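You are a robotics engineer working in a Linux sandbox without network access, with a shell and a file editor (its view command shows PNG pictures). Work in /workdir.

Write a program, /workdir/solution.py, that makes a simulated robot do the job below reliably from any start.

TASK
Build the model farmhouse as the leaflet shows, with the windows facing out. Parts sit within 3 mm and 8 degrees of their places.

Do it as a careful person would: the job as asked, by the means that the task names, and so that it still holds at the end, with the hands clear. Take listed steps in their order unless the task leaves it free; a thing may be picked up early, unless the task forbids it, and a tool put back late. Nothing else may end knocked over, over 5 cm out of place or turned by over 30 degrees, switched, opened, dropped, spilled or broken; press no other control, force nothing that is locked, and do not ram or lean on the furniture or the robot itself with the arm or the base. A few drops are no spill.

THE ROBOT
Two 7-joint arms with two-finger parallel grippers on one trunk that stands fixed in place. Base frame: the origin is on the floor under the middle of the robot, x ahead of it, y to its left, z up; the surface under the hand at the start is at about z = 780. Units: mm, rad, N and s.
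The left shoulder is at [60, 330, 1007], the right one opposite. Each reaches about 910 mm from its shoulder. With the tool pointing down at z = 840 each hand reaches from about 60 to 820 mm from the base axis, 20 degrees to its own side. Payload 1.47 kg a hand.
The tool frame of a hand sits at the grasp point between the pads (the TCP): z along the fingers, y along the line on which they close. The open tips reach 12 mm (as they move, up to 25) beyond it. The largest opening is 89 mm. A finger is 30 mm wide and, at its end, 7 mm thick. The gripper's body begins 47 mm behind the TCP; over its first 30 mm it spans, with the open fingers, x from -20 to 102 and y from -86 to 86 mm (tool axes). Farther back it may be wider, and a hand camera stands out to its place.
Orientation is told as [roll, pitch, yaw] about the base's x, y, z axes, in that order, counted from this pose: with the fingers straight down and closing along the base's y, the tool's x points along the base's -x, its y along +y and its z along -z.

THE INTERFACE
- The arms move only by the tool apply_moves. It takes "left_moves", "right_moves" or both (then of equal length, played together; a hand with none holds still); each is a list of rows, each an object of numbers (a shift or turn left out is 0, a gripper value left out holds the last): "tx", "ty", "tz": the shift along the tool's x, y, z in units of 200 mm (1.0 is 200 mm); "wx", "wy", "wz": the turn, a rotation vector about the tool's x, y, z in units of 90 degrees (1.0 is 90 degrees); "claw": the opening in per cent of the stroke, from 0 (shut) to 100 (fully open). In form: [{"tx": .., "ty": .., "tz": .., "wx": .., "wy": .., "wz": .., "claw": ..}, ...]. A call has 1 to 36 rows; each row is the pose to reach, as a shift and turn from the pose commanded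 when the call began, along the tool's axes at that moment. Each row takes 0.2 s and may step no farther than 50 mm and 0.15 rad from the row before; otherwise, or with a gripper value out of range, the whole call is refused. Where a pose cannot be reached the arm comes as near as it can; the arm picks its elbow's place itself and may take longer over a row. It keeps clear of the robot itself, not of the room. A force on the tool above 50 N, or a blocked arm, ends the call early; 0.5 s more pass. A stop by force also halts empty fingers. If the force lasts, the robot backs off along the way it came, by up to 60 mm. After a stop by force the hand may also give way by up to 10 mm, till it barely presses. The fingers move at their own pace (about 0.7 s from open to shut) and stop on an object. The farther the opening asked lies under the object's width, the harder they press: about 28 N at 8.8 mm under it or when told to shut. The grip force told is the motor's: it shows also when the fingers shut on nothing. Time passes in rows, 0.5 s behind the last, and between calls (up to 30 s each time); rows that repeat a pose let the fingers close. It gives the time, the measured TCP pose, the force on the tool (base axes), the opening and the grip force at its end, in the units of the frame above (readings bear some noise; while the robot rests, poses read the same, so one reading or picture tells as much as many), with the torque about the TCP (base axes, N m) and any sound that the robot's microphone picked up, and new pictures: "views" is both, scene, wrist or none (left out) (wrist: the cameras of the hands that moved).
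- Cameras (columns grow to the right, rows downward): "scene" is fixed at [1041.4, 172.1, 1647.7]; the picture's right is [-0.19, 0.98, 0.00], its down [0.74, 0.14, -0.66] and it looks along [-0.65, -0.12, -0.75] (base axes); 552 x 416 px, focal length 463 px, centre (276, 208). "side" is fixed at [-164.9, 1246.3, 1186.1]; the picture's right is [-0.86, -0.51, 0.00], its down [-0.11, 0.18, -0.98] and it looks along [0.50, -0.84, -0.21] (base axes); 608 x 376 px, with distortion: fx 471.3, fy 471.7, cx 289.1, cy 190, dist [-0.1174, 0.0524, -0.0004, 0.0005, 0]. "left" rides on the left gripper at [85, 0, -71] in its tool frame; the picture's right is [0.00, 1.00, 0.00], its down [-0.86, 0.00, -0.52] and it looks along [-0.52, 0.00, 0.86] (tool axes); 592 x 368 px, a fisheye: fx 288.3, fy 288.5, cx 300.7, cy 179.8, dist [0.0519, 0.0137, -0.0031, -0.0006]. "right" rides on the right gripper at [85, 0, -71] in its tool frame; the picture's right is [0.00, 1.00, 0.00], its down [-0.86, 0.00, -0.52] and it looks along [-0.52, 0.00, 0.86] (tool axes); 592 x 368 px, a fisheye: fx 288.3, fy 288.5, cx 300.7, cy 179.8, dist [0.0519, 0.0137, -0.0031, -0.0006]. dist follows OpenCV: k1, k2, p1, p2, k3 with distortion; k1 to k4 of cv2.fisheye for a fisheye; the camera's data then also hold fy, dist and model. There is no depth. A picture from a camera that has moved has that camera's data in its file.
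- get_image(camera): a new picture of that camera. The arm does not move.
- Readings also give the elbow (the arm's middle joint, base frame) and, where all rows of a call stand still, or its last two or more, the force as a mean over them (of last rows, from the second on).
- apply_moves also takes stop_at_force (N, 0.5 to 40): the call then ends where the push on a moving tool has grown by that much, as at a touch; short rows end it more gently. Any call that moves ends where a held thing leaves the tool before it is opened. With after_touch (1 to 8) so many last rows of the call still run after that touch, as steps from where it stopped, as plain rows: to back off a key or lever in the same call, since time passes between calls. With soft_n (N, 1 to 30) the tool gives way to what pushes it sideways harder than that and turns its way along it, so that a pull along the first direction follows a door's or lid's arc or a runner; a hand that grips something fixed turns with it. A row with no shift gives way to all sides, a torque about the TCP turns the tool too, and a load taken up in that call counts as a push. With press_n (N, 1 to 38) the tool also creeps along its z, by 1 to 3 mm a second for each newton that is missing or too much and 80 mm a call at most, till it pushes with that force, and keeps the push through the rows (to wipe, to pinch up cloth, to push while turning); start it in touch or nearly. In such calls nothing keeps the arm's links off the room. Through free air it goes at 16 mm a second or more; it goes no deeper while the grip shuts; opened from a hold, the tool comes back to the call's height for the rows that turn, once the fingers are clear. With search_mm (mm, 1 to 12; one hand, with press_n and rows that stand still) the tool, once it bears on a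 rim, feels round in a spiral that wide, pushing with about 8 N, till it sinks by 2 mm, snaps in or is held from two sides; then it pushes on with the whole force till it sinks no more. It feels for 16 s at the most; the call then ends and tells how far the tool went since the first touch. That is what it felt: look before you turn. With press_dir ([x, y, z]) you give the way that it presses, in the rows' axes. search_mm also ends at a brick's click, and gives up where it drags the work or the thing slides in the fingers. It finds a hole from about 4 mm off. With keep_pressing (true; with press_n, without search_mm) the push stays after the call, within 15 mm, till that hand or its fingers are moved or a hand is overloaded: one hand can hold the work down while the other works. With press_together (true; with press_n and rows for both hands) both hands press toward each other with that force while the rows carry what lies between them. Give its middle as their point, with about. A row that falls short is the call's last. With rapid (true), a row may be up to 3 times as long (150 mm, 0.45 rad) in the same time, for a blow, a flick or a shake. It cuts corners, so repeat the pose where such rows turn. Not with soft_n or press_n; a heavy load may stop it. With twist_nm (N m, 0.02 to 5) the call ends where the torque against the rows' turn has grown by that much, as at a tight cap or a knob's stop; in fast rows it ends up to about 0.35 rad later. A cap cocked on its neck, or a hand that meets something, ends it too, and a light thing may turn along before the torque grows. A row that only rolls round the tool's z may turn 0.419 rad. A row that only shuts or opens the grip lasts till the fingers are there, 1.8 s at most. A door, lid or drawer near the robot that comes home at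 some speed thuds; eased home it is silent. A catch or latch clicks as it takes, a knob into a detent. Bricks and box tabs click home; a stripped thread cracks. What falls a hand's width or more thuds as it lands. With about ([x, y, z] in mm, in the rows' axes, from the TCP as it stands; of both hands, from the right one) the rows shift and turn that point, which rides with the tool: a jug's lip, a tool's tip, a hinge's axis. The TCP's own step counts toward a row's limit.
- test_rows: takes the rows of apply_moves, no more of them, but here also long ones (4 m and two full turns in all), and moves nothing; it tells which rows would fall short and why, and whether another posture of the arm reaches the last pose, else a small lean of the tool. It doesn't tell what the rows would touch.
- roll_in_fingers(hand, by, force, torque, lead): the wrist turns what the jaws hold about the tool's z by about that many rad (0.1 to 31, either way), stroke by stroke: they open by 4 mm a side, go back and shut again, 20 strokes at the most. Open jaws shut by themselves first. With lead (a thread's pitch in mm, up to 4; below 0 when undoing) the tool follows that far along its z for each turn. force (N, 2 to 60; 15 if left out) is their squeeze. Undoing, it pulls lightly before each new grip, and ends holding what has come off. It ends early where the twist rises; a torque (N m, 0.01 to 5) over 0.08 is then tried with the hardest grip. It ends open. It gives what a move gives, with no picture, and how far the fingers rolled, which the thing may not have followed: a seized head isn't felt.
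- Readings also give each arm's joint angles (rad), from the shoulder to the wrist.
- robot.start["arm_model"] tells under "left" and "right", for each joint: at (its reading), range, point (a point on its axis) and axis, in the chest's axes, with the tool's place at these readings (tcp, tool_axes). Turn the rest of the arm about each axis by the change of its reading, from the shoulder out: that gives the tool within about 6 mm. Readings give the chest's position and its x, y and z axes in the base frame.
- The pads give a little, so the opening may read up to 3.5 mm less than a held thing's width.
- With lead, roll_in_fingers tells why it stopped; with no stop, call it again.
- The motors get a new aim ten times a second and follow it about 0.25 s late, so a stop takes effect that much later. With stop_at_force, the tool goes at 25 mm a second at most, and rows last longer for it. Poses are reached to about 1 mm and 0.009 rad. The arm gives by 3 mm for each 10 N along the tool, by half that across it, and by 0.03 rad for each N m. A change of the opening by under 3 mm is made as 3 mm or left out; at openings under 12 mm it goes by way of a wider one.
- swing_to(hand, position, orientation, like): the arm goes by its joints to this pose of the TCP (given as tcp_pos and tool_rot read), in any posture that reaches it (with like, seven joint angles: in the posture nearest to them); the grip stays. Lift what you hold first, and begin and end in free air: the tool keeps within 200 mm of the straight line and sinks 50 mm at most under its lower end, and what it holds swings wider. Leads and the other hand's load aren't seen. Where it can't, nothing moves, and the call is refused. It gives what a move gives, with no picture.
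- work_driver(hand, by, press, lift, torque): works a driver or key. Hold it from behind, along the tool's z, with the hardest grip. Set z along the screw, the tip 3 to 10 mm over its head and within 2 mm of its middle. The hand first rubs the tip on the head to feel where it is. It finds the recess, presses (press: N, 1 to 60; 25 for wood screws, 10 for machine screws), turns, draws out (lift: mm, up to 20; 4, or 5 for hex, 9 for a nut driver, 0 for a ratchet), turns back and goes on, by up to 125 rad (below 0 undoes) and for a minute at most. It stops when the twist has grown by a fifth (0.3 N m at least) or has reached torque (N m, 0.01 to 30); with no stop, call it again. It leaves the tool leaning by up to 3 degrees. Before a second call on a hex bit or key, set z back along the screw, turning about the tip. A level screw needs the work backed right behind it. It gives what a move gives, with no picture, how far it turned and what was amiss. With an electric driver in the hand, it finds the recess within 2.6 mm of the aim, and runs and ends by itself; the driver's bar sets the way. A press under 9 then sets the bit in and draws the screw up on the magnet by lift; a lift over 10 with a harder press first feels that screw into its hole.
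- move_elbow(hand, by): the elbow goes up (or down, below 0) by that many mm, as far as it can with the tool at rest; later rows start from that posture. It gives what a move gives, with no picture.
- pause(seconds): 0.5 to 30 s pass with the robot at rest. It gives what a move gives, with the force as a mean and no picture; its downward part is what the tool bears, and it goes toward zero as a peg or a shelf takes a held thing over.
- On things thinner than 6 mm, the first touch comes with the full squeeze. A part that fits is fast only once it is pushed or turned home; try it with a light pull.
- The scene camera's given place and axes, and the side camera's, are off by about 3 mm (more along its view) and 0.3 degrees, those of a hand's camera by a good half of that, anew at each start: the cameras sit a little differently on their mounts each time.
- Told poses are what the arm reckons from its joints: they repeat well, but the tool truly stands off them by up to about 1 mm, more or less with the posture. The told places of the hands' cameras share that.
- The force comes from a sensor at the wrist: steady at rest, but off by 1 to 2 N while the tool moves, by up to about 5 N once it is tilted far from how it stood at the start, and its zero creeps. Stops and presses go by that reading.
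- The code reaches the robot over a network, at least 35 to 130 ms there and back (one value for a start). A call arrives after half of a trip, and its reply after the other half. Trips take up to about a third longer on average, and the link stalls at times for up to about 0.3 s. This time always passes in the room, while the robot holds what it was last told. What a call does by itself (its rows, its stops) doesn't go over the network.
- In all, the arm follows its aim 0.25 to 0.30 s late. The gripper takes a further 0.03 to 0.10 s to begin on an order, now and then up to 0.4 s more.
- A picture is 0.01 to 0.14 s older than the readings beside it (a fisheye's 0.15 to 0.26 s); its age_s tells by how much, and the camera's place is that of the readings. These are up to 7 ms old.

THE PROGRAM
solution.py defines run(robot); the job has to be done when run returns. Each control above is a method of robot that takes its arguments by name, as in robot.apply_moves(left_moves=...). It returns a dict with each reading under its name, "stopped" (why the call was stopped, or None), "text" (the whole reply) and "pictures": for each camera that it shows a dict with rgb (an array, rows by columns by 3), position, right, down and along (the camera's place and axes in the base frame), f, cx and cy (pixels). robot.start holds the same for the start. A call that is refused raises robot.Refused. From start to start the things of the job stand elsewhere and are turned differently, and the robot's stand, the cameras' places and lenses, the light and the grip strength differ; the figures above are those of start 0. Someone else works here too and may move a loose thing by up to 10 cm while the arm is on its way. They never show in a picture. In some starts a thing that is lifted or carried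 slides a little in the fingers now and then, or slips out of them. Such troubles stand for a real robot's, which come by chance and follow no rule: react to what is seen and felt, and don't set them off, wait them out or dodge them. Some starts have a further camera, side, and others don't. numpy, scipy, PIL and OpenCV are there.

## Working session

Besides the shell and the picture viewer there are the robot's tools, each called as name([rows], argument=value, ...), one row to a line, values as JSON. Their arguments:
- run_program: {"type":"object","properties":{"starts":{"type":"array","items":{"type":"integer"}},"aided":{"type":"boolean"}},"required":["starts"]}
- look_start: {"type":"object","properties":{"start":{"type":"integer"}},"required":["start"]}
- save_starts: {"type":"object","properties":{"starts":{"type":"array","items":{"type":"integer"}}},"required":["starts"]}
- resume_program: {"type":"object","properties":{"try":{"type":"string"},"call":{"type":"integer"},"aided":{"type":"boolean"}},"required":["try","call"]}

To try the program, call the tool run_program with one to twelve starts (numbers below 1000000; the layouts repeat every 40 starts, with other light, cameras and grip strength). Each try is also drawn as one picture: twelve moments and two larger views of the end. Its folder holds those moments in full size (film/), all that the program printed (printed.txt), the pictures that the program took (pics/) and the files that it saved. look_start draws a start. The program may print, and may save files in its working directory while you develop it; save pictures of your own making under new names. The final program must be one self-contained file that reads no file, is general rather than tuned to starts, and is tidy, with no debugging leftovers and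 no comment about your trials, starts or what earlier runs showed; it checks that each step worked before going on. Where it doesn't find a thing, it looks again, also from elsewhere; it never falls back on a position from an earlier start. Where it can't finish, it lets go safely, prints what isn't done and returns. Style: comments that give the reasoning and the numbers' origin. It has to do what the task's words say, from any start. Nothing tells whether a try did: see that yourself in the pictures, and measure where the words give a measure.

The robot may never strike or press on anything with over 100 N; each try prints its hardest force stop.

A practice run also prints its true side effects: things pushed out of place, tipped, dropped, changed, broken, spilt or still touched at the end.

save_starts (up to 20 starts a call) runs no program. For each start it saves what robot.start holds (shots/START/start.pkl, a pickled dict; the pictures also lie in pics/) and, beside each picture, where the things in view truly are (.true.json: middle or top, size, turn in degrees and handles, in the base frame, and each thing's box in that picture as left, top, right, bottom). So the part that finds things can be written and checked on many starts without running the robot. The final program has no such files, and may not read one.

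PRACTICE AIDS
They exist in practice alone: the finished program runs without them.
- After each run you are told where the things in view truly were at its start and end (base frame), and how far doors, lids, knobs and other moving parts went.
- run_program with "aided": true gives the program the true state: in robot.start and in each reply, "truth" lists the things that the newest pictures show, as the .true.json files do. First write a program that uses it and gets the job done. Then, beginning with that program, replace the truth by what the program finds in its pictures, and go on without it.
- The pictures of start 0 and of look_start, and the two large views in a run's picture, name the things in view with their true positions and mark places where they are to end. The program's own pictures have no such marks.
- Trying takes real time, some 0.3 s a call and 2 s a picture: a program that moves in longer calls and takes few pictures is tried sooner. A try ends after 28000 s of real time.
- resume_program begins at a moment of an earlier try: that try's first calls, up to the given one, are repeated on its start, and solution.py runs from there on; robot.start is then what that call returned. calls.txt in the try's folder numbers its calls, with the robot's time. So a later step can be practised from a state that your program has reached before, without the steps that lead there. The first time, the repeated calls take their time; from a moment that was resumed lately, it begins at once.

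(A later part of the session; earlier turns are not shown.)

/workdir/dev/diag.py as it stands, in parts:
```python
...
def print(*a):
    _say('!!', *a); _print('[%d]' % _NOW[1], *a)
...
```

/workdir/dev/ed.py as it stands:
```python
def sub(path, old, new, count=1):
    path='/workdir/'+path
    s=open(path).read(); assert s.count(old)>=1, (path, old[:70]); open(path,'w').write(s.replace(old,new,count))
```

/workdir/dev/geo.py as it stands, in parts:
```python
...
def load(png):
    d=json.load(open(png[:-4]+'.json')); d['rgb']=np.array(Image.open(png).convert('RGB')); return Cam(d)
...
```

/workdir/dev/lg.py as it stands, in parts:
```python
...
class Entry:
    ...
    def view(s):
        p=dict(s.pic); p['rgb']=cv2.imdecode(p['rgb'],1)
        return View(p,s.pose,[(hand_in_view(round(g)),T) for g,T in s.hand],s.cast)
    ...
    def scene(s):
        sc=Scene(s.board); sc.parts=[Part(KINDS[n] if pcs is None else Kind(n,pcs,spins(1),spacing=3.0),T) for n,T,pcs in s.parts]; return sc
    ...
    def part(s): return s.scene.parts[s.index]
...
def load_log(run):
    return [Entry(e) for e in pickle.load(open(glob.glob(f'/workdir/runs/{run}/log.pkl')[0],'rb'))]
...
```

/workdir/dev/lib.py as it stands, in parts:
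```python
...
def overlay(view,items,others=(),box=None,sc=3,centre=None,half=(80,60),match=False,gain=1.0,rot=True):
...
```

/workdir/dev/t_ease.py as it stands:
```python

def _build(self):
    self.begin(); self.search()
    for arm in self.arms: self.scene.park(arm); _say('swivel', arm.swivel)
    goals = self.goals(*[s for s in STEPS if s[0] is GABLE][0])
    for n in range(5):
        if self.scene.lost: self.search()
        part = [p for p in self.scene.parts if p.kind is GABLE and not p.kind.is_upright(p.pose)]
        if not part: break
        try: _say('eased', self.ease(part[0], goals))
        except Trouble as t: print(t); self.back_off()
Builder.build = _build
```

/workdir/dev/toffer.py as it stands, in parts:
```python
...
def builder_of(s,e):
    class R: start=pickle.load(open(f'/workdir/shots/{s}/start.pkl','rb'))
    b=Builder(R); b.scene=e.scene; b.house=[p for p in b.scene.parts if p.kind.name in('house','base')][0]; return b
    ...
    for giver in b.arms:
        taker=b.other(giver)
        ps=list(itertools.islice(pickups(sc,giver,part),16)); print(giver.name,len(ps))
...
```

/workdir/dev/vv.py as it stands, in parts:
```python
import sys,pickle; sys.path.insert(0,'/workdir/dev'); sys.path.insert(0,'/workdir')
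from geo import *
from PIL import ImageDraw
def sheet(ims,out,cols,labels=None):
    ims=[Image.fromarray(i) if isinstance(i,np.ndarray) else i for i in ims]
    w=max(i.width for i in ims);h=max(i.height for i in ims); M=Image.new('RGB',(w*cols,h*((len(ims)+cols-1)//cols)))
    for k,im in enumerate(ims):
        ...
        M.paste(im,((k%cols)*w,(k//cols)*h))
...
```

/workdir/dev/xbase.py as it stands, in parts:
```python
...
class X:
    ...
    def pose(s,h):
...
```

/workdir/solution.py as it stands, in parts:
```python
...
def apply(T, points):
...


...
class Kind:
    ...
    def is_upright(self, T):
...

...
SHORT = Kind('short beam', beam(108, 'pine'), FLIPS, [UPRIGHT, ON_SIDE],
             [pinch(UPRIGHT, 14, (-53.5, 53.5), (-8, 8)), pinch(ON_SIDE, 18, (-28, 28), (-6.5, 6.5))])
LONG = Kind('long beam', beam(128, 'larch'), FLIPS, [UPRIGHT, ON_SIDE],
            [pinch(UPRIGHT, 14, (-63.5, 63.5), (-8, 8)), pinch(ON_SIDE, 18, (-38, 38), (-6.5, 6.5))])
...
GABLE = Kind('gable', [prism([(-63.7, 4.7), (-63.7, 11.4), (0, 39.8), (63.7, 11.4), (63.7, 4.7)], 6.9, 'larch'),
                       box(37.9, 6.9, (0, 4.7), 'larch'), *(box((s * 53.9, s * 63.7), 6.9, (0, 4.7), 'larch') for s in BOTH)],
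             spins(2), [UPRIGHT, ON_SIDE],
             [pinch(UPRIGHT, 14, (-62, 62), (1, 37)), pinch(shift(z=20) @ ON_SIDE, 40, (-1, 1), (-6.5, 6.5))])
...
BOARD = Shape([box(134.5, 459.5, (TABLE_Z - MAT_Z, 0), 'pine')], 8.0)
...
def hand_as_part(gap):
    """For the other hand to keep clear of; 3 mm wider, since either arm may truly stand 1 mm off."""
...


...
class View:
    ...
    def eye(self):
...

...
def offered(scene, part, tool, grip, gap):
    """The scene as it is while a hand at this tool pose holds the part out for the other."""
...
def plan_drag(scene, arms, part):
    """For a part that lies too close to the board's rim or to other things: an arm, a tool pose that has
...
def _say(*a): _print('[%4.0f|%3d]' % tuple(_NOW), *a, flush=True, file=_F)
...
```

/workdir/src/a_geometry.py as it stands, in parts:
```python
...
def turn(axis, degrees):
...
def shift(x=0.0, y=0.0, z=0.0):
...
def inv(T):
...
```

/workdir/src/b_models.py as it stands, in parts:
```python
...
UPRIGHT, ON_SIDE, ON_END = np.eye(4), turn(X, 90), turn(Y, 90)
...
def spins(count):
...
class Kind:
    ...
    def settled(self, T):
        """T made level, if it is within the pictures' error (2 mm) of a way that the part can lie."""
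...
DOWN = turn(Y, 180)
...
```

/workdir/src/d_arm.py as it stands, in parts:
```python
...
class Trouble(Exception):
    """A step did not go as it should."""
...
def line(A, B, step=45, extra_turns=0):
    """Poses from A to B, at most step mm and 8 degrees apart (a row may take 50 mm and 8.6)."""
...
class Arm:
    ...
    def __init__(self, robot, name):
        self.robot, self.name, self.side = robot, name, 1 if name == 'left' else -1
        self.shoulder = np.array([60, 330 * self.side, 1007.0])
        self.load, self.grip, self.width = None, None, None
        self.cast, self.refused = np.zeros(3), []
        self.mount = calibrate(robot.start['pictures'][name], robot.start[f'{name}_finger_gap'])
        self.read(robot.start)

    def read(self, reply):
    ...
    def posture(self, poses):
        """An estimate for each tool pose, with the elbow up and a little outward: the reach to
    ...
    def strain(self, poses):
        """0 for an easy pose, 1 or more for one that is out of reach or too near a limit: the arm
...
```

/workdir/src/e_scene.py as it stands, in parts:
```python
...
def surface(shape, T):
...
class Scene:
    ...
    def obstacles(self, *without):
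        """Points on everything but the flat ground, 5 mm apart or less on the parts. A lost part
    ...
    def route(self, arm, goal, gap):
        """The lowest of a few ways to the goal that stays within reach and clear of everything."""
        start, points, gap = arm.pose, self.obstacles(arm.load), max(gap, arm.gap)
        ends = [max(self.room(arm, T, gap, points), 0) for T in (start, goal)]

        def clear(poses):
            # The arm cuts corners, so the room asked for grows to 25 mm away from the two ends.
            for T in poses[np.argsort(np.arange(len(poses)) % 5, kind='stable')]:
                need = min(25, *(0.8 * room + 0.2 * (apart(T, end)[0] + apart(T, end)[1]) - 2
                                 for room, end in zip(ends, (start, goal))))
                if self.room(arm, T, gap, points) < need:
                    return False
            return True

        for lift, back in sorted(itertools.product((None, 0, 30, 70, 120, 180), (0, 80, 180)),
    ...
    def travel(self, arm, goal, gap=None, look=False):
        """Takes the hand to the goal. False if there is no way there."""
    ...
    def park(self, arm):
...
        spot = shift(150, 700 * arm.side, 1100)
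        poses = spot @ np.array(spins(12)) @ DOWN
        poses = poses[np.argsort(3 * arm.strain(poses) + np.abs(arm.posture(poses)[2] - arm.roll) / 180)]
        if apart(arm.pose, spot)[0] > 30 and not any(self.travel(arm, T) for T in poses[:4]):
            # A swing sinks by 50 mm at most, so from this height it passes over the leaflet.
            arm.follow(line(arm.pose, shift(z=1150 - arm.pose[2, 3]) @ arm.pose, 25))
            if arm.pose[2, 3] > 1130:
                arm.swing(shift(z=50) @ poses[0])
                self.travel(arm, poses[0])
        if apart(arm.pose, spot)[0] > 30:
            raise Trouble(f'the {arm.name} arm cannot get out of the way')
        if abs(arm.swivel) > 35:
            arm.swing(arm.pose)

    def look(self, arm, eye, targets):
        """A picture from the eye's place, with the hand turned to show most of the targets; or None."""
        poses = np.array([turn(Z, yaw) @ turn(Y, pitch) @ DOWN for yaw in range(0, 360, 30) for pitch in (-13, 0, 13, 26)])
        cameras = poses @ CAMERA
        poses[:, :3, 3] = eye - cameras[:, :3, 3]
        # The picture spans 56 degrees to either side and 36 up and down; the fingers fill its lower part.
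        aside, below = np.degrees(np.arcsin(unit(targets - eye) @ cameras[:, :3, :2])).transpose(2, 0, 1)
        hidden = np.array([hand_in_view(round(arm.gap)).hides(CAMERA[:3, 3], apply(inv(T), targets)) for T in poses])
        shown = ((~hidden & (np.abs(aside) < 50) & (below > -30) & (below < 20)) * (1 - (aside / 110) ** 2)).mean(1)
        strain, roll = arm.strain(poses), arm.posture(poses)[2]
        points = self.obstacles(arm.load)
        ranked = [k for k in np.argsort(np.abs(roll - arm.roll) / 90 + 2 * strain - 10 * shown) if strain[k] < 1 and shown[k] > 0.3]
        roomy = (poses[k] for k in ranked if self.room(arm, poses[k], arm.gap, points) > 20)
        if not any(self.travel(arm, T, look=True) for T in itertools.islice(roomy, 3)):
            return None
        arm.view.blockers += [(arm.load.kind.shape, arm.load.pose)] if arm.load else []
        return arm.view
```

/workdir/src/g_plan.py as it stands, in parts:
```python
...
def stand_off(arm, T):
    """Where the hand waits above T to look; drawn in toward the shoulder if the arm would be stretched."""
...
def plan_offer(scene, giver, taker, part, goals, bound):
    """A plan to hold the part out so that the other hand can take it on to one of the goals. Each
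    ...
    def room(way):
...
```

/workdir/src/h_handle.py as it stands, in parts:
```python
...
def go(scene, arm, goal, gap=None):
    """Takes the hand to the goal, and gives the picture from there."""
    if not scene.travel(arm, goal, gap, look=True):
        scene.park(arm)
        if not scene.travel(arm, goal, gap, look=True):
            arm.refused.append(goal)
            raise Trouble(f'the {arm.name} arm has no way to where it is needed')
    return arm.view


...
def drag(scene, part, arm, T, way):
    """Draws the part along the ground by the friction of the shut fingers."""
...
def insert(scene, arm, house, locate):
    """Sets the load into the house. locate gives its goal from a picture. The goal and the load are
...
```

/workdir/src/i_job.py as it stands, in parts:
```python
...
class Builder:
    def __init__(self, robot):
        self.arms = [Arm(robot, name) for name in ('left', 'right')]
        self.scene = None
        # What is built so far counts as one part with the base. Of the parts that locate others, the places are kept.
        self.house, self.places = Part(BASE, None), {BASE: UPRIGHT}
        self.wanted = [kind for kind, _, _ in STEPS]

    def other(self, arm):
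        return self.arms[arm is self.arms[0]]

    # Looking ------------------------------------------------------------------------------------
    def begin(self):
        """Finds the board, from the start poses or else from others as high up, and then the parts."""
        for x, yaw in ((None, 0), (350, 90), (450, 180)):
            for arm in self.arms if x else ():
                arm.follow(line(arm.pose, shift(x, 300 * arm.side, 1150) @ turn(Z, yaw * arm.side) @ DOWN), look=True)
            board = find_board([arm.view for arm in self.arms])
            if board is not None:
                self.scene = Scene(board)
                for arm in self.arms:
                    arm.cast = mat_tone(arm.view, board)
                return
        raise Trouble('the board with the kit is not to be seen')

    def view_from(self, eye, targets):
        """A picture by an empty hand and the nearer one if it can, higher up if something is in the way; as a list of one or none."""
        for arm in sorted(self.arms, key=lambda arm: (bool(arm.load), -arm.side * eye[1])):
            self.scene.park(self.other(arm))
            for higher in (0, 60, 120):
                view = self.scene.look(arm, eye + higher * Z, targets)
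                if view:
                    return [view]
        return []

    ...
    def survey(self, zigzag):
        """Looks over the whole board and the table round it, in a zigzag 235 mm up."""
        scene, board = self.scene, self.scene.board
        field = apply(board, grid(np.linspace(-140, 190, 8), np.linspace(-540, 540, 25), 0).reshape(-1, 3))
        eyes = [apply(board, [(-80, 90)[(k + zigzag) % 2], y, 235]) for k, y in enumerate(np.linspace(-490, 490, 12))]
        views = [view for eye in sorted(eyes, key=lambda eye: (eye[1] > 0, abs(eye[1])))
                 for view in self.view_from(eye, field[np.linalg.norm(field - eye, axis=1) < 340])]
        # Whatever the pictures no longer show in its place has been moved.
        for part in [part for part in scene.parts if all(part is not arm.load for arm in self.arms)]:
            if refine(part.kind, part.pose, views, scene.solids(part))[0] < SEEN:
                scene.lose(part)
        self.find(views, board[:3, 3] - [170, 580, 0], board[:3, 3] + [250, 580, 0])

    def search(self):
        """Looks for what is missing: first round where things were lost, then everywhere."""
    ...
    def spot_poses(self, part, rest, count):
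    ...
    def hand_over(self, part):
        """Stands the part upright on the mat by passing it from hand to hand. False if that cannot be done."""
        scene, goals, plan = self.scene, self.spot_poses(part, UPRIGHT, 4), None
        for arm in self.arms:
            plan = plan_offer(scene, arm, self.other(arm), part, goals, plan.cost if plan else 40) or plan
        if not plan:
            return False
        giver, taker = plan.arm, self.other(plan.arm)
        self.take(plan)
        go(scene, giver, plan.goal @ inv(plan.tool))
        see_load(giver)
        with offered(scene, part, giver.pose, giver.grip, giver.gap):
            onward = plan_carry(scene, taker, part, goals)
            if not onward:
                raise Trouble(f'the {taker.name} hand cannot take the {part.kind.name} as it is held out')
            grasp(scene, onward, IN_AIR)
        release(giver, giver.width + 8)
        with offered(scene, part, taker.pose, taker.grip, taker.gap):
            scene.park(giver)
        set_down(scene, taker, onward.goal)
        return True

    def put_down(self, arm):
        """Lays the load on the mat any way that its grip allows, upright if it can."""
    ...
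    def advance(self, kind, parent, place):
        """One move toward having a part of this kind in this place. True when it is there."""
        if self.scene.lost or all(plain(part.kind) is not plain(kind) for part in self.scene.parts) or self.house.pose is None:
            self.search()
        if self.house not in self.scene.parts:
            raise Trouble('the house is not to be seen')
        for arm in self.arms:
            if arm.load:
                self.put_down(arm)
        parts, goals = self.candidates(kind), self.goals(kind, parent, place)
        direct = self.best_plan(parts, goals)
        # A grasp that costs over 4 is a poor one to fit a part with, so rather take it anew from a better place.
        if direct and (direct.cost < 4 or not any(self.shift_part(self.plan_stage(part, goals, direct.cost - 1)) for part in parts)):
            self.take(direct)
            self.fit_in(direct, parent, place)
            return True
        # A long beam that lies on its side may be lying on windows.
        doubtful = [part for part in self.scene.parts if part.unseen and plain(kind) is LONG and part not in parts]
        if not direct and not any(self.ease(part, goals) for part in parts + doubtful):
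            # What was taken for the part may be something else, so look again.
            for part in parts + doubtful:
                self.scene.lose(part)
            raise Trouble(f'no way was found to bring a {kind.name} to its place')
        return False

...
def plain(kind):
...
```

```bash
cd /workdir && cut -c1-220 runs/019_start6/diag.txt | uniq -w 60 | head -60; rm -f /tmp/a.png; cp runs/019_start6/film.png /tmp/a.png
```

```text
[  50| 28] FIND 12 views; missing []
[  82| 30] swivel -8.708958485988513
[  82| 30] swivel -24.121523175007656
[  82| 30] EASE gable 444 -428 788 up 0.00 1.00 0.00
[  82| 30] HANDOVER? gable
[  82| 30] GRASP right gable at 444 -428 788 cost 2.0 gap 48 tilt 0/0 lean 0 tip 0 2 20 -> 483 -138 796 real 101
[  87| 32]   confirm gable 0.58 1.0 -0.4 0.6 / -1.1 -0.7 -0.2
[  91| 34]   lower 0.0 off 0.3 0.0 0.0 / -0.2 -0.2 -0.1 F 0.3 -0.1 0.5 -
[  98| 38]   load 0.52 -0.6 0.2 0.7 / -0.1 0.1 0.1 gap 40.3
[ 102| 40]   lower 0.8 off -0.1 0.3 0.0 / 0.1 0.4 -0.1 F 0.3 0.2 0.3 stopped in row 12
[ 107| 44]   confirm gable 0.68 -0.2 -0.1 -0.5 / -0.3 -0.5 0.1
[ 107| 44] eased True
[ 107| 44] EASE gable 500 -147 796 up -0.00 1.00 -0.00
[ 107| 44] HANDOVER? gable
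[ 114| 47]   swing right -36 -> -14 -0.3 0.0 0.3 / -0.1 0.2 0.1
[ 114| 47] GRASP left gable at 500 -147 796 cost 5.7 gap 48 tilt 0/45 lean 0 tip -0 -6 20 -> 400 1 973 real 135
[ 119| 49]   confirm gable 0.67 -0.1 0.5 -0.2 / 0.1 -0.1 -0.1
[ 124| 51]   lower 0.2 off 0.5 0.6 0.0 / 0.1 0.1 0.2 F 0.6 0.5 0.7 -
[ 134| 56]   swing left -50 -> -16 0.1 -0.1 -0.1 / 0.0 0.1 0.1
[ 134| 56] !! the left arm has no way to where it is needed
[ 134| 56] EASE gable 152 702 1080 up 0.00 1.00 -0.00
[ 134| 56] HANDOVER? gable
[ 134| 56] GRASP left gable at 152 702 1080 cost 5.7 gap 48 tilt 0/45 lean 0 tip -0 -9 20 -> 400 3 975 real 158
[ 138| 58]   confirm gable 0.05 0.0 0.0 0.0 / 0.0 0.0 0.0
[ 138| 58] !! the gable is no longer where it was
[ 138| 58] EASE gable 152 702 1128 up 0.00 1.00 -0.00
[ 138| 58] HANDOVER? gable
[ 138| 58] GRASP left gable at 152 702 1128 cost 5.7 gap 48 tilt 0/45 lean 0 tip -0 -9 20 -> 400 3 975 real 164
[ 141| 60]   confirm gable 0.05 0.0 0.0 0.0 / 0.0 0.0 0.0
[ 141| 60] !! the gable is no longer where it was
[ 141| 60] EASE gable 153 701 1174 up 0.00 1.00 -0.00
[ 141| 60] HANDOVER? gable
[ 141| 60] GRASP left gable at 153 701 1174 cost 5.7 gap 48 tilt 0/45 lean 0 tip -0 -9 20 -> 400 3 975 real 169
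[ 145| 62]   confirm gable 0.07 0.0 0.0 0.0 / 0.0 0.0 0.0
[ 145| 62] !! the gable is no longer where it was
[ 154| 65]   load 0.01 0.0 0.0 0.0 / 0.0 0.0 0.0 gap 48.3
[ 165| 67]   lower -1.5 off -0.0 -0.1 -0.0 / -0.0 0.1 0.0 F 0.4 0.7 0.1 stopped in row 11
[ 170| 71]   confirm gable 0.00 0.0 0.0 0.0 / 0.0 0.0 0.0
[ 170| 71] !! the gable is no longer where it was
[ 172| 72] END real 197 cpu 52
```

View /tmp/a.png

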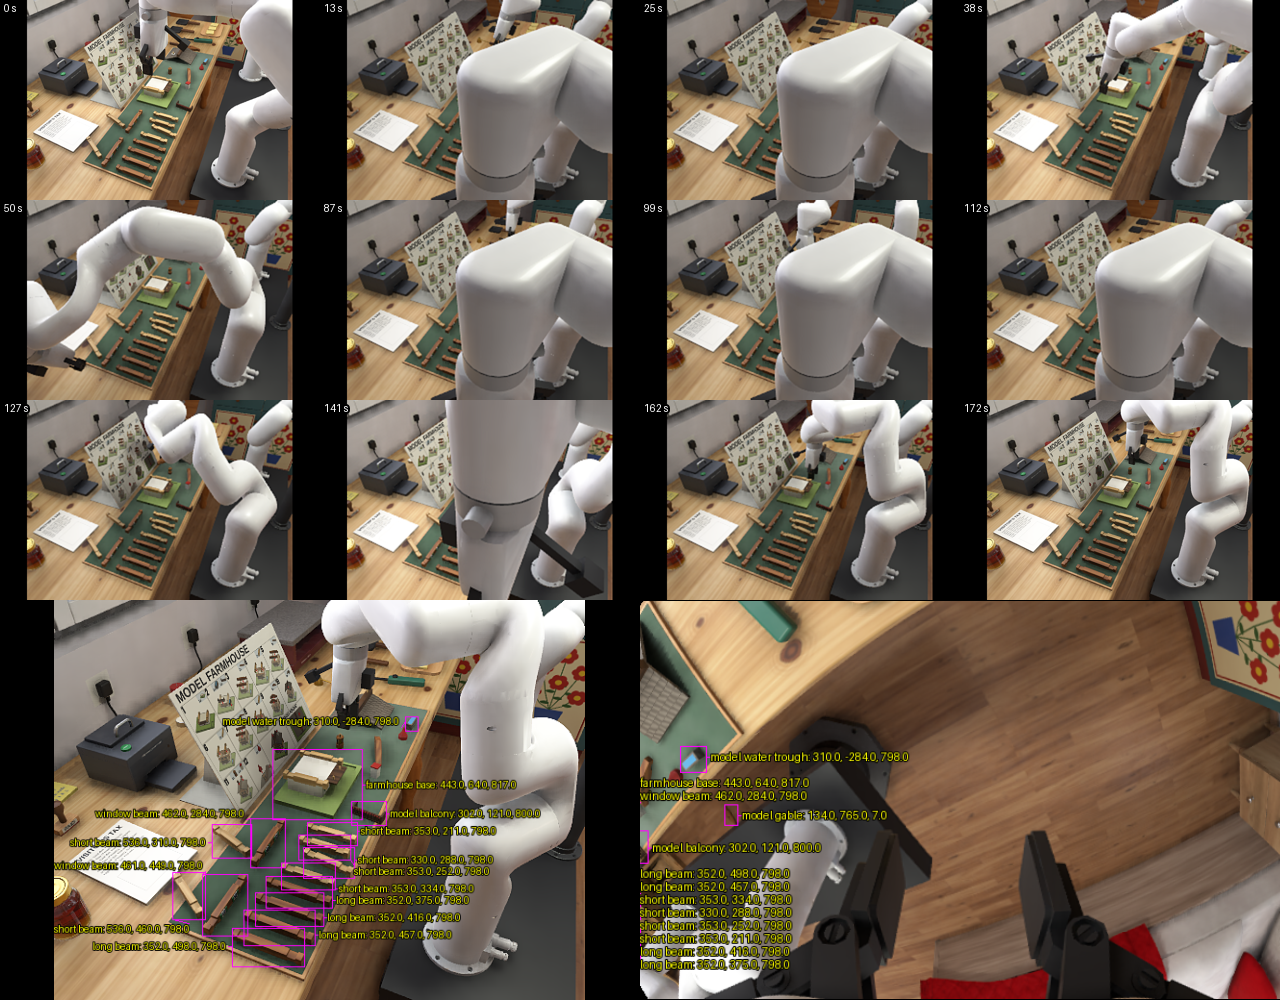

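```bash
cd /workdir && sed -n 50,58p runs/019_start6/calls.txt; cat > /tmp/t.py <<'E'
import sys; sys.path.insert(0,'/workdir/dev')
from toffer import *
L=load_log('019_start6'); e=[e for e in L if e.call==49][0]; b=builder_of(6,e); sc=b.scene; part=e.part
goals=b.spot_poses(part,UPRIGHT,4); giver,taker=b.arms
giver.pose=e.tool; giver.roll=giver.posture(e.tool)[2]
plan=plan_offer(sc,giver,taker,part,goals,40)
T=part.pose@plan.tool; giver.pose=stand_off(giver,T); giver.load,giver.grip,giver.gap=part,inv(plan.tool),40; giver.roll=giver.posture(giver.pose)[2]
goal=plan.goal@inv(giver.grip)
print(plan.cost,goal.round(2),[np.round(v) for v in giver.posture(goal)[:3]],giver.roll)
for extra in (0,-1,1):
    P=line(giver.pose,goal,extra_turns=extra); s,bd,r=giver.posture(P)[:3]
    print(extra,len(P)); print(s.round()); print(bd.round()); print(r.round())
    print([round(sc.room(giver,T,40,sc.obstacles(part))) for T in P])
E
python /tmp/t.py; grep -n "import\|solution\|src" dev/lib.py | head
```

```text
50 120.5 s apply_moves
51 123.7 s apply_moves
52 125.4 s apply_moves
53 126.9 s apply_moves
54 127.1 s test_rows
55 132.7 s apply_moves
56 134.1 s swing_to
57 136.1 s test_rows
58 137.7 s apply_moves
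5.8502855590712315 [[ 1.0e+00 -0.0e+00 -0.0e+00  4.0e+02]
 [-0.0e+00 -7.1e-01 -7.1e-01  0.0e+00]
 [-0.0e+00  7.1e-01 -7.1e-01  1.0e+03]
 [ 0.0e+00  0.0e+00  0.0e+00  1.0e+00]] [np.float64(302.0), np.float64(36.0), np.float64(3.0)] 114.04091842647331
0 10
[ 95. 124. 152. 178. 204. 227. 249. 269. 286. 302.]
[58. 52. 47. 42. 39. 36. 34. 34. 34. 36.]
[106.  98.  88.  78.  67.  55.  42.  29.  16.   3.]
[21, 30, 30, 30, 30, 30, 30, 30, 30, 30]
-1 38
[ 74.  81.  89.  97. 104. 112. 119. 127. 134. 142. 149. 156. 163. 170.
 177. 184. 191. 197. 204. 210. 216. 223. 229. 234. 240. 246. 251. 257.
 262. 267. 272. 276. 281. 286. 290. 294. 298. 302.]
[63. 61. 59. 57. 56. 54. 53. 51. 50. 48. 47. 46. 45. 44. 42. 41. 40. 40.
 39. 38. 37. 37. 36. 35. 35. 35. 34. 34. 34. 34. 34. 34. 34. 34. 34. 35.
 35. 36.]
[ 122.  129.  136.  144.  151.  158.  165.  173.  180. -173. -167. -160.
 -153. -146. -139. -133. -126. -120. -113. -107. -101.  -94.  -88.  -82.
  -76.  -70.  -64.  -58.  -52.  -46.  -40.  -34.  -28.  -21.  -15.   -9.
   -3.    3.]
[22, 18, 17, 20, 24, 27, 30, 30, 30, 30, 30, 30, 30, 30, 30, 30, 30, 30, 30, 30, 30, 30, 30, 30, 30, 30, 30, 30, 30, 30, 30, 30, 30, 30, 30, 30, 30, 30]
1 53
[ 71.  77.  82.  88.  94.  99. 104. 110. 115. 121. 126. 131. 137. 142.
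 147. 152. 157. 162. 167. 172. 177. 182. 187. 192. 197. 201. 206. 211.
 215. 220. 224. 228. 232. 237. 241. 245. 249. 253. 256. 260. 264. 267.
 271. 274. 278. 281. 284. 287. 290. 294. 297. 300. 302.]
[63. 62. 61. 59. 58. 57. 56. 55. 53. 52. 51. 50. 49. 48. 47. 46. 46. 45.
 44. 43. 42. 42. 41. 40. 40. 39. 38. 38. 37. 37. 36. 36. 36. 35. 35. 35.
 34. 34. 34. 34. 34. 34. 34. 34. 34. 34. 34. 34. 34. 35. 35. 35. 36.]
[ 106.   98.   89.   81.   73.   64.   56.   48.   39.   31.   22.   14.
    5.   -3.  -12.  -21.  -29.  -38.  -47.  -56.  -64.  -73.  -82.  -91.
 -100. -109. -118. -127. -136. -145. -154. -163. -172.  178.  169.  160.
  151.  141.  132.  123.  114.  104.   95.   86.   77.   67.   58.   49.
   40.   31.   22.   12.    3.]
[21, 23, 20, 18, 19, 21, 24, 26, 29, 30, 30, 30, 30, 30, 30, 30, 30, 30, 30, 30, 30, 30, 30, 30, 30, 30, 30, 30, 30, 30, 30, 30, 30, 30, 30, 30, 30, 30, 30, 30, 30, 30, 30, 30, 30, 30, 30, 30, 30, 30, 30, 30, 30]
1:import sys,glob,pickle,time
2:sys.path[:0]=['/workdir/src','/workdir/dev']
3:for _f in sorted(glob.glob('/workdir/src/[a-z]_*.py')): exec(compile(open(_f).read(),_f,'exec'))
5:from PIL import Image, ImageDraw
6:from vv import sheet
```

```bash
cd /workdir && cat > /tmp/t.py <<'E'
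import sys; sys.path.insert(0,'/workdir/dev')
from toffer import *
np.set_printoptions(suppress=True,linewidth=200)
L=load_log('019_start6'); e=[e for e in L if e.call==44][0]; b=builder_of(6,e); sc=b.scene; part=e.part; part.pose=part.kind.settled(part.pose)
goals=b.spot_poses(part,UPRIGHT,4); giver,taker=b.arms
plan=plan_offer(sc,giver,taker,part,goals,40)
e2=[e for e in L if e.call==49][0]
print(plan.cost,(inv(part.pose)@e2.tool).round(2),plan.tool.round(2))
giver.can_follow=lambda p:True
for flip in (0,180):
  for spin in spins(2):
    tool=plan.tool@turn(Z,flip)
    T=part.pose@tool; giver.pose=stand_off(giver,T); giver.load,giver.grip,giver.gap=part,inv(tool),40; giver.roll=giver.posture(giver.pose)[2]
    goal=shift(400, 0, 1000) @ turn(X, -45 * giver.side) @ spin @ DOWN
    r=sc.route(giver,goal,40)
    print(flip,giver.roll,giver.strain(goal),[np.round(v) for v in giver.posture(goal)[:3]],None if r is None else len(r))
E
python /tmp/t.py
```

```text
5.850285559071231 [[ 1.    0.   -0.   -0.34]
 [ 0.   -0.   -1.   68.2 ]
 [-0.    1.   -0.   20.09]
 [ 0.    0.    0.    1.  ]] [[ 1.    0.   -0.    0.  ]
 [-0.    0.   -1.   18.23]
 [ 0.    1.    0.   20.  ]
 [ 0.    0.    0.    1.  ]]
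0 113.90705485571976 1.3902245386389191 [np.float64(302.0), np.float64(36.0), np.float64(-177.0)] 35
0 113.90705485571976 0.05600040286028729 [np.float64(302.0), np.float64(36.0), np.float64(3.0)] 10
180 -66.09294514428024 1.3902245386389191 [np.float64(302.0), np.float64(36.0), np.float64(-177.0)] 10
180 -66.09294514428024 0.05600040286028729 [np.float64(302.0), np.float64(36.0), np.float64(3.0)] 21
```

```bash
cd /workdir && python - <<'E'
import sys; sys.path.insert(0,'dev')
from ed import sub
import re
sub('src/i_job.py', "plan.goal @ inv(plan.tool))\n        see_load", "plan.goal @ plan.tool)\n        see_load")
sub('src/i_job.py', """        with offered(scene, part, taker.pose, taker.grip, taker.gap):
            scene.park(giver)
""", """        scene.park(giver)
""")
sub('src/i_job.py', """    def other(self, arm):
        return self.arms[arm is self.arms[0]]

""", "")
sub('src/i_job.py', """        self.scene = None
""", """        self.arms[0].other, self.arms[1].other = self.arms[::-1]
        self.scene = None
""")
s=open('src/i_job.py').read()
s=re.sub(r'self\.other\(([\w.\[\]]+)\)', r'\1.other', s)
open('src/i_job.py','w').write(s)
sub('src/d_arm.py', "self.load, self.grip, self.width = None, None, None", "self.other = self.load = self.grip = self.width = None")
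sub('src/i_job.py', """        if self.scene.lost or all(plain(part.kind) is not plain(kind) for part in self.scene.parts) or self.house.pose is None:
            self.search()
        if self.house not in self.scene.parts:
            raise Trouble('the house is not to be seen')
        for arm in self.arms:
            if arm.load:
                self.put_down(arm)
""", """        for arm in self.arms:
            if arm.load:
                self.put_down(arm)
        if self.scene.lost or all(plain(part.kind) is not plain(kind) for part in self.scene.parts) or self.house.pose is None:
            self.search()
        if self.house not in self.scene.parts:
            raise Trouble('the house is not to be seen')
""")
sub('src/i_job.py', """        \"\"\"A picture by an empty hand and the nearer one if it can, higher up if something is in the way; as a list of one or none.\"\"\"
        for arm in sorted(self.arms, key=lambda arm: (bool(arm.load), -arm.side * eye[1])):""",
"""        \"\"\"A picture by the nearer hand if it can, higher up if something is in the way; as a list of one or none.\"\"\"
        for arm in sorted(self.arms, key=lambda arm: -arm.side * eye[1]):""")
sub('src/i_job.py', """        for part in [part for part in scene.parts if all(part is not arm.load for arm in self.arms)]:
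""", """        for part in list(scene.parts):
""")
sub('src/e_scene.py', """        if not any(self.travel(arm, T, look=True) for T in itertools.islice(roomy, 3)):
            return None
        arm.view.blockers += [(arm.load.kind.shape, arm.load.pose)] if arm.load else []
        return arm.view
""", """        return arm.view if any(self.travel(arm, T, look=True) for T in itertools.islice(roomy, 3)) else None
""")
sub('src/e_scene.py', """        points = self.obstacles(arm.load)
        ranked""", """        points = self.obstacles()
        ranked""")
sub('src/e_scene.py', """        start, points, gap = arm.pose, self.obstacles(arm.load), max(gap, arm.gap)
        ends = [max(self.room(arm, T, gap, points), 0) for T in (start, goal)]

        def clear(poses):
""", """        start, gap = arm.pose, max(gap, arm.gap)
        points = np.vstack([self.obstacles(arm.load), surface(hand_as_part(round(arm.other.gap)).shape, arm.other.pose)])
        ends = [max(self.room(arm, T, gap, points), 0) for T in (start, goal)]

        def clear(poses):
            # A load stays well over the table, where it can be found again if it should slip.
            inward = apply(inv(self.board), np.array([start, goal, *poses])[:, :3, 3])[:, 0]
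            if arm.load and inward.min() < min(*inward[:2], BOARD.low[0] + 50) - 1:
                return False
""")
sub('src/h_handle.py', """    if not scene.travel(arm, goal, gap, look=True):
        scene.park(arm)
        if not scene.travel(arm, goal, gap, look=True):
            arm.refused.append(goal)
            raise Trouble(f'the {arm.name} arm has no way to where it is needed')
    return arm.view
""", """    arrived = scene.travel(arm, goal, gap, look=True)
    if not arrived and not arm.load:
        scene.park(arm)
        arrived = scene.travel(arm, goal, gap, look=True)
    if not arrived:
        arm.refused.append(goal)
        raise Trouble(f'the {arm.name} arm has no way to where it is needed')
    return arm.view
""")
sub('src/e_scene.py', """High up and far out on its own side, clear of the other arm even when that reaches across. An arm's
        posture drifts with its moves, till the first joint is at its end; here there is room to set it right.""",
"""Takes the empty hand high up and far out, clear of the other arm even when that reaches across. An arm's
        posture drifts with its moves, till the first joint is at its end; here there is room to set it right.""")
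sub('dev/t_ease.py', "    for n in range(5):\n", """    part = [p for p in self.scene.parts if p.kind is GABLE and not p.kind.is_upright(p.pose)][0]
    for part in (part, [p for p in self.scene.parts if p.kind is LONG][0], [p for p in self.scene.parts if p.kind is SHORT][1]):
        plan = plan_drag(self.scene, self.arms, part); _say('plan', plan is not None)
        if plan: self.scene.park(plan[0].other); drag(self.scene, part, *plan); self.search()
    for n in range(5):
        for arm in self.arms:
            if arm.load: self.put_down(arm)
""")
E
sed -i 's/b.other(giver)/giver.other/' dev/toffer.py; grep -n "other" src/i_job.py | cut -c1-140; bash build.sh diag && cat dev/t_ease.py >> solution.py
```

```text
9:        self.arms[0].other, self.arms[1].other = self.arms[::-1]
11:        # What is built so far counts as one part with the base. Of the parts that locate others, the places are kept.
17:        """Finds the board, from the start poses or else from others as high up, and then the parts."""
32:            self.scene.park(arm.other)
90:        # The others are low, or these pictures would have shown them.
110:                if not sure() and any(side is other for other in part.unseen) and normal[2] > -0.3:
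134:            change = 0.5 * (arm.pose[2, 3] > arm.other.pose[2, 3])
163:        self.scene.park(plan.arm.other)
178:            plan = plan_offer(scene, arm, arm.other, part, goals, plan.cost if plan else 40) or plan
181:        giver, taker = plan.arm, plan.arm.other
198:        self.scene.park(arm.other)
222:            self.scene.park(plan[0].other)
226:        gaps = {other: clearances(other.kind.shape, other.pose, own, 45).min() for other in self.scene.parts
227:                if other not in (part, self.house)}
228:        return any(self.shift_part(self.best_plan([other], self.spot_poses(other, rest, 4), askew=askew))
229:                   for other in sorted(gaps, key=gaps.get) if gaps[other] < 45 for rest in other.kind.rests)
2035 solution.py
```

run_program(starts=[6])

```text
start 6: the program ran to its end; ended at 219 s after 94 calls; force stops 0; side effects: none; picture: runs/020_start6/film.png
truly, at the start (base frame, mm): farmhouse base middle [443.0, 64.0, 817.0], turned -90.0 degrees; model balcony middle [302.0, 121.0, 800.0], turned 172.0 degrees; model water trough middle [310.0, -284.0, 798.0], turned 175.0 degrees; long beam middle [352.0, 498.0, 798.0], turned 0.0 degrees; long beam middle [352.0, 457.0, 798.0], turned 0.0 degrees; short beam middle [353.0, 334.0, 798.0], turned 0.0 degrees; short beam middle [330.0, 288.0, 798.0], turned 172.0 degrees; window beam middle [461.0, 449.0, 798.0], turned -90.0 degrees; window beam middle [462.0, 284.0, 798.0], turned -90.0 degrees; short beam middle [353.0, 252.0, 798.0], turned 0.0 degrees; short beam middle [353.0, 211.0, 798.0], turned 0.0 degrees; long beam middle [352.0, 416.0, 798.0], turned 0.0 degrees; long beam middle [352.0, 375.0, 798.0], turned 0.0 degrees; short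 beam middle [536.0, 460.0, 798.0], turned 149.0 degrees; short beam middle [536.0, 310.0, 798.0], turned -19.0 degrees; model gable middle [444.0, -428.0, 787.0], turned -175.0 degrees
truly, at the end (base frame, mm): farmhouse base middle [443.0, 64.0, 817.0], turned -90.0 degrees; model balcony middle [302.0, 121.0, 800.0], turned 172.0 degrees; model water trough middle [310.0, -284.0, 798.0], turned 175.0 degrees; long beam middle [352.0, 498.0, 798.0], turned 0.0 degrees; long beam middle [352.0, 457.0, 798.0], turned 0.0 degrees; short beam middle [353.0, 334.0, 798.0], turned 0.0 degrees; short beam middle [330.0, 288.0, 798.0], turned 172.0 degrees; window beam middle [461.0, 449.0, 798.0], turned -90.0 degrees; window beam middle [462.0, 284.0, 798.0], turned -90.0 degrees; short beam middle [353.0, 252.0, 798.0], turned 0.0 degrees; short beam middle [353.0, 211.0, 798.0], turned 0.0 degrees; long beam middle [352.0, 416.0, 798.0], turned 0.0 degrees; long beam middle [352.0, 375.0, 798.0], turned 0.0 degrees; short beam middle [536.0, 460.0, 798.0], turned 149.0 degrees; short beam middle [536.0, 310.0, 798.0], turned -19.0 degrees; model gable middle [516.0, -133.0, 809.0], turned -90.0 degrees
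```

```bash
cd /workdir && cut -c1-180 runs/020_start6/diag.txt | head -60
```

```text
[  50| 28] FIND 12 views; missing []
[  82| 30] swivel -9.396507840145501
[  82| 30] swivel -24.579889411112315
[  82| 30] plan True
[  82| 30] DRAG gable 444 -428 787 right by -11 -28 0 tilt 0
[  88| 32]   confirm gable 0.55 -0.2 -0.7 -0.1 / -1.1 -0.5 -0.2
[  95| 35]   lower -0.2 off 0.4 0.4 0.0 / 0.1 -0.1 -0.2 F 0.1 -0.1 1.0 stopped in row 15
[ 114| 48] DETECT gable cpu 13 0.57 at 434 -456 786 up -0.00 1.00 0.00
[ 114| 48] FIND 5 views; missing []
[ 114| 48] plan False
[ 114| 48] plan False
[ 114| 48] EASE gable 434 -456 786 up -0.00 1.00 0.00
[ 114| 48] HANDOVER? gable
[ 114| 48] GRASP right gable at 434 -456 786 cost 0.4 gap 48 tilt 0/0 lean 0 tip -0 -4 20 -> 483 -138 796 real 148
[ 132| 50]   confirm gable 0.62 0.4 0.5 1.7 / -1.4 -0.5 0.1
[ 137| 52]   lower -0.2 off -0.1 -0.3 0.0 / -0.1 0.1 0.2 F 0.3 -0.1 0.7 -
[ 143| 56]   load 0.50 0.3 0.0 6.3 / -0.1 0.0 0.1 gap 40.3
[ 148| 58]   lower 1.0 off 0.3 0.5 0.0 / 0.1 0.3 -0.4 F 0.2 -0.1 0.6 stopped in row 12
[ 153| 62]   confirm gable 0.68 0.0 0.4 -0.6 / -0.2 -0.5 0.0
[ 153| 62] eased True
[ 153| 62] EASE gable 501 -147 796 up 0.00 1.00 0.00
[ 153| 62] HANDOVER? gable
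[ 160| 65]   swing right -39 -> -15 0.1 0.1 0.2 / 0.1 -0.1 -0.1
[ 160| 65] GRASP left gable at 501 -147 796 cost 5.7 gap 48 tilt 0/45 lean 0 tip -0 -6 20 -> 400 1 973 real 191
[ 166| 67]   confirm gable 0.69 0.1 0.2 -0.1 / -0.1 -0.1 -0.3
[ 171| 69]   lower -0.1 off 0.2 -0.1 0.0 / -0.1 0.1 -0.1 F 0.4 0.6 0.3 -
[ 177| 73]   load 0.43 -0.4 0.3 0.9 / -0.2 0.3 0.1 gap 40.3
[ 177| 73] GRASP right gable at 399 -13 986 cost 5.5 gap 22 tilt 47/15 lean 0 tip 36 0 15 -> 515 -132 789 real 211
[ 182| 75]   confirm gable 0.57 0.5 -0.8 -0.3 / -0.3 0.4 0.3
[ 187| 77]   lower 0.1 off 0.5 0.1 0.1 / -0.1 0.0 -0.1 F -0.6 -0.8 0.5 -
[ 202| 84]   swing left -154 -> -15 -0.3 -0.1 0.0 / -0.2 -0.1 0.0
[ 206| 86]   load 0.36 -0.0 0.1 0.2 / 0.0 0.3 -0.1 gap 14.1
[ 210| 88]   lower 1.0 off 1.0 0.1 -0.0 / -0.2 0.2 -0.3 F 0.7 -0.5 0.8 stopped in row 12
[ 215| 92]   confirm gable 0.58 -0.3 -0.4 -0.4 / 0.2 -0.1 -0.2
[ 215| 92] eased True
[ 219| 94] END real 257 cpu 62
```

```bash
cd /workdir && grep -n "DROP\|DETECT\|EASE\|GRASP\|!!\|confirm bal\|load" runs/017_start1016/diag.txt | sed -n '1,48p' | cut -c1-150; grep -n "DROP\|DETECT\|EASE\|GRASP\|!!" runs/017_start1015/diag.txt | head -8 | cut -c1-150
```

```text
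2:[  57| 28] GRASP left trough at 488 -107 798 cost 0.5 gap 54 tilt 0/0 lean 0 tip -4 0 6 -> 463 -29 796 real 181
5:[ 103| 36] !! FORCED DROP trough 476 -68 852 house 501 51 817
6:[ 106| 38] !! dropped
7:[ 131| 53] DETECT trough cpu 4 0.58 at 475 -68 799 up -0.00 -0.00 1.00
9:[ 131| 53] GRASP left trough at 475 -68 799 cost 0.4 gap 54 tilt 0/0 lean 0 tip 0 0 6 -> 463 -29 796 real 242
13:[ 148| 61]   load 0.42 -1.2 -0.2 2.0 / -0.0 -0.5 -0.0 gap 46.1
15:[ 150| 62]   load 0.40 -0.0 -0.0 -0.1 / 0.1 0.0 -0.1 gap 46.1
22:[ 162| 69] GRASP left balcony at 441 -185 800 cost 0.6 gap 80 tilt 0/0 lean 0 tip 0 0 9 -> 457 50 837 real 275
23:[ 164| 71]   confirm balcony 0.47 -0.3 -1.0 0.3 / -0.3 0.0 -0.1
25:[ 175| 77] !! FORCED DROP balcony 451 -28 897 house 501 50 817
26:[ 178| 79] !! dropped
27:[ 202| 94] DETECT balcony cpu 15 0.52 at 462 -20 812 up -0.00 -1.00 -0.00
29:[ 202| 94] EASE balcony 462 -20 812 up -0.00 -1.00 -0.00
31:[ 235| 96] GRASP right balcony at 462 -20 812 cost 7.6 gap 80 tilt 60/30 lean 0 tip -0 -3 13 -> 454 -130 811 real 382
32:[ 243| 98]   confirm balcony 0.52 0.0 -0.5 0.4 / -0.1 0.1 -0.1
34:[ 257|104]   load 0.45 0.4 0.0 -0.3 / -0.2 -0.1 0.2 gap 72.0
36:[ 267|110]   confirm balcony 0.39 -0.1 0.1 0.5 / 0.4 0.4 -0.2
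37:[ 267|110] EASE balcony 454 -131 801 up 0.00 0.00 -1.00
39:[ 267|110] GRASP right balcony at 454 -131 801 cost 11.0 gap 76 tilt 30/60 lean 0 tip 0 5 9 -> 463 -136 800 real 439
40:[ 289|112]   confirm balcony 0.16 0.0 0.0 0.0 / 0.0 0.0 0.0
41:[ 289|112] !! the balcony is no longer where it was
42:[ 303|122] DETECT balcony cpu 21 0.54 at 453 -130 800 up 0.00 0.00 1.00
44:[ 303|122] GRASP right balcony at 453 -130 800 cost 0.9 gap 80 tilt 0/0 lean 0 tip 0 0 9 -> 457 50 837 real 493
45:[ 329|124]   confirm balcony 0.45 -0.9 0.1 0.8 / -0.1 0.1 -0.1
48:[ 343|130]   load 0.54 -0.1 0.0 1.2 / -0.1 -0.2 -0.1 gap 72.0
50:[ 345|131]   load 0.54 -0.0 -0.0 -0.1 / -0.0 -0.8 -0.0 gap 72.0
61:[ 369|142]   load 0.55 0.1 -0.0 -0.0 / 0.0 0.1 -0.1 gap 72.0
72:[ 391|153]   load 0.55 0.1 -0.0 0.0 / 0.1 0.2 0.0 gap 72.0
95:[ 441|175] !! the balcony catches on the way into its place
96:[ 448|178]   load 0.32 -0.1 -0.0 -0.6 / 0.1 0.1 -0.0 gap 72.0
98:[ 458|184]   confirm balcony 0.46 0.1 0.5 0.1 / -0.2 -0.3 0.3
99:[ 458|184] GRASP right balcony at 453 -100 801 cost 0.7 gap 80 tilt 0/0 lean 0 tip 0 0 9 -> 457 50 836 real 752
100:[ 460|186]   confirm balcony 0.45 -0.1 0.1 0.2 / -0.0 -0.1 -0.2
103:[ 473|192]   load 0.55 -0.3 -0.0 1.0 / 0.2 -0.6 -0.1 gap 72.0
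105:[ 475|193]   load 0.54 0.0 0.0 0.0 / 0.1 -0.8 -0.0 gap 72.0
116:[ 500|204]   load 0.55 0.0 -0.0 0.0 / 0.1 0.2 0.0 gap 72.0
127:[ 523|215]   load 0.52 -0.1 0.0 -0.1 / 0.0 -0.3 0.1 gap 72.0
150:[ 574|237] !! the balcony catches on the way into its place
151:[ 581|240]   load 0.27 0.0 -0.1 -0.4 / -0.0 0.1 0.0 gap 72.0
153:[ 591|246]   confirm balcony 0.42 0.3 0.7 0.3 / -0.2 -0.1 0.1
154:[ 591|246] GRASP right balcony at 454 -99 801 cost 0.7 gap 80 tilt 0/0 lean 0 tip 0 0 9 -> 457 50 836 real 989
155:[ 593|248]   confirm balcony 0.41 -0.0 0.1 0.1 / 0.2 -0.0 -0.1
158:[ 606|254]   load 0.55 -0.4 -0.0 0.9 / 0.2 -0.6 -0.1 gap 72.0
160:[ 608|255]   load 0.55 -0.0 0.0 0.0 / -0.0 0.2 -0.0 gap 72.0
171:[ 632|266]   load 0.54 -0.0 -0.0 -0.2 / 0.0 -1.0 -0.0 gap 72.0
182:[ 655|277]   load 0.53 0.1 -0.0 -0.1 / -0.0 -0.0 -0.0 gap 72.0
205:[ 705|299] !! the balcony catches on the way into its place
206:[ 711|302]   load 0.32 0.3 -0.0 -0.5 / -0.1 0.2 0.1 gap 72.0
2:[  46| 28] GRASP left trough at 273 -95 799 cost 0.4 gap 54 tilt 0/0 lean 0 tip 4 0 6 -> 364 -80 797 real 143
5:[  87| 36] !! FORCED DROP trough 333 -84 854 house 402 -0 818
6:[  90| 38] !! dropped
7:[ 121| 54] DETECT trough cpu 3 0.58 at 326 -127 797 up 0.00 0.00 -1.00
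9:[ 121| 54] EASE trough 326 -127 797 up 0.00 0.00 -1.00
11:[ 121| 54] GRASP left trough at 326 -127 797 cost 1.0 gap 54 tilt 15/15 lean 0 tip 5 0 12 -> 295 120 807 real 211
20:[ 158| 71] EASE trough 297 119 798 up -0.00 0.00 -1.00
22:[ 169| 73] GRASP right trough at 297 119 798 cost 0.7 gap 54 tilt 0/0 lean 0 tip -4 0 16 -> 400 -150 807 real 259
```

```bash
cd /workdir && rm -f /tmp/a.png && cat > /tmp/t.py <<'E'
import sys; sys.path.insert(0,'/workdir/dev')
from lg import *
ims=[];labels=[]
for run,calls in (('017_start1016',(71,98,104,110,112,124,130)),('017_start1015',(30,))):
    L=load_log(run)
    if run.endswith('15'): calls=[e.call for e in L if e.what=='confirm'][:4]
    for c in calls:
        e=[e for e in L if e.call==c and e.what in('confirm','load') and e.name in('balcony','trough')]
        if not e: continue
        e=e[0]
        ims.append(overlay(e.view,[],[],centre=e.part.middle,half=(85,70),sc=2)); labels.append(f'{c} {e.what}')
sheet(ims,'/tmp/a.png',4,labels)
E
python /tmp/t.py
```

```text
(no output)
```

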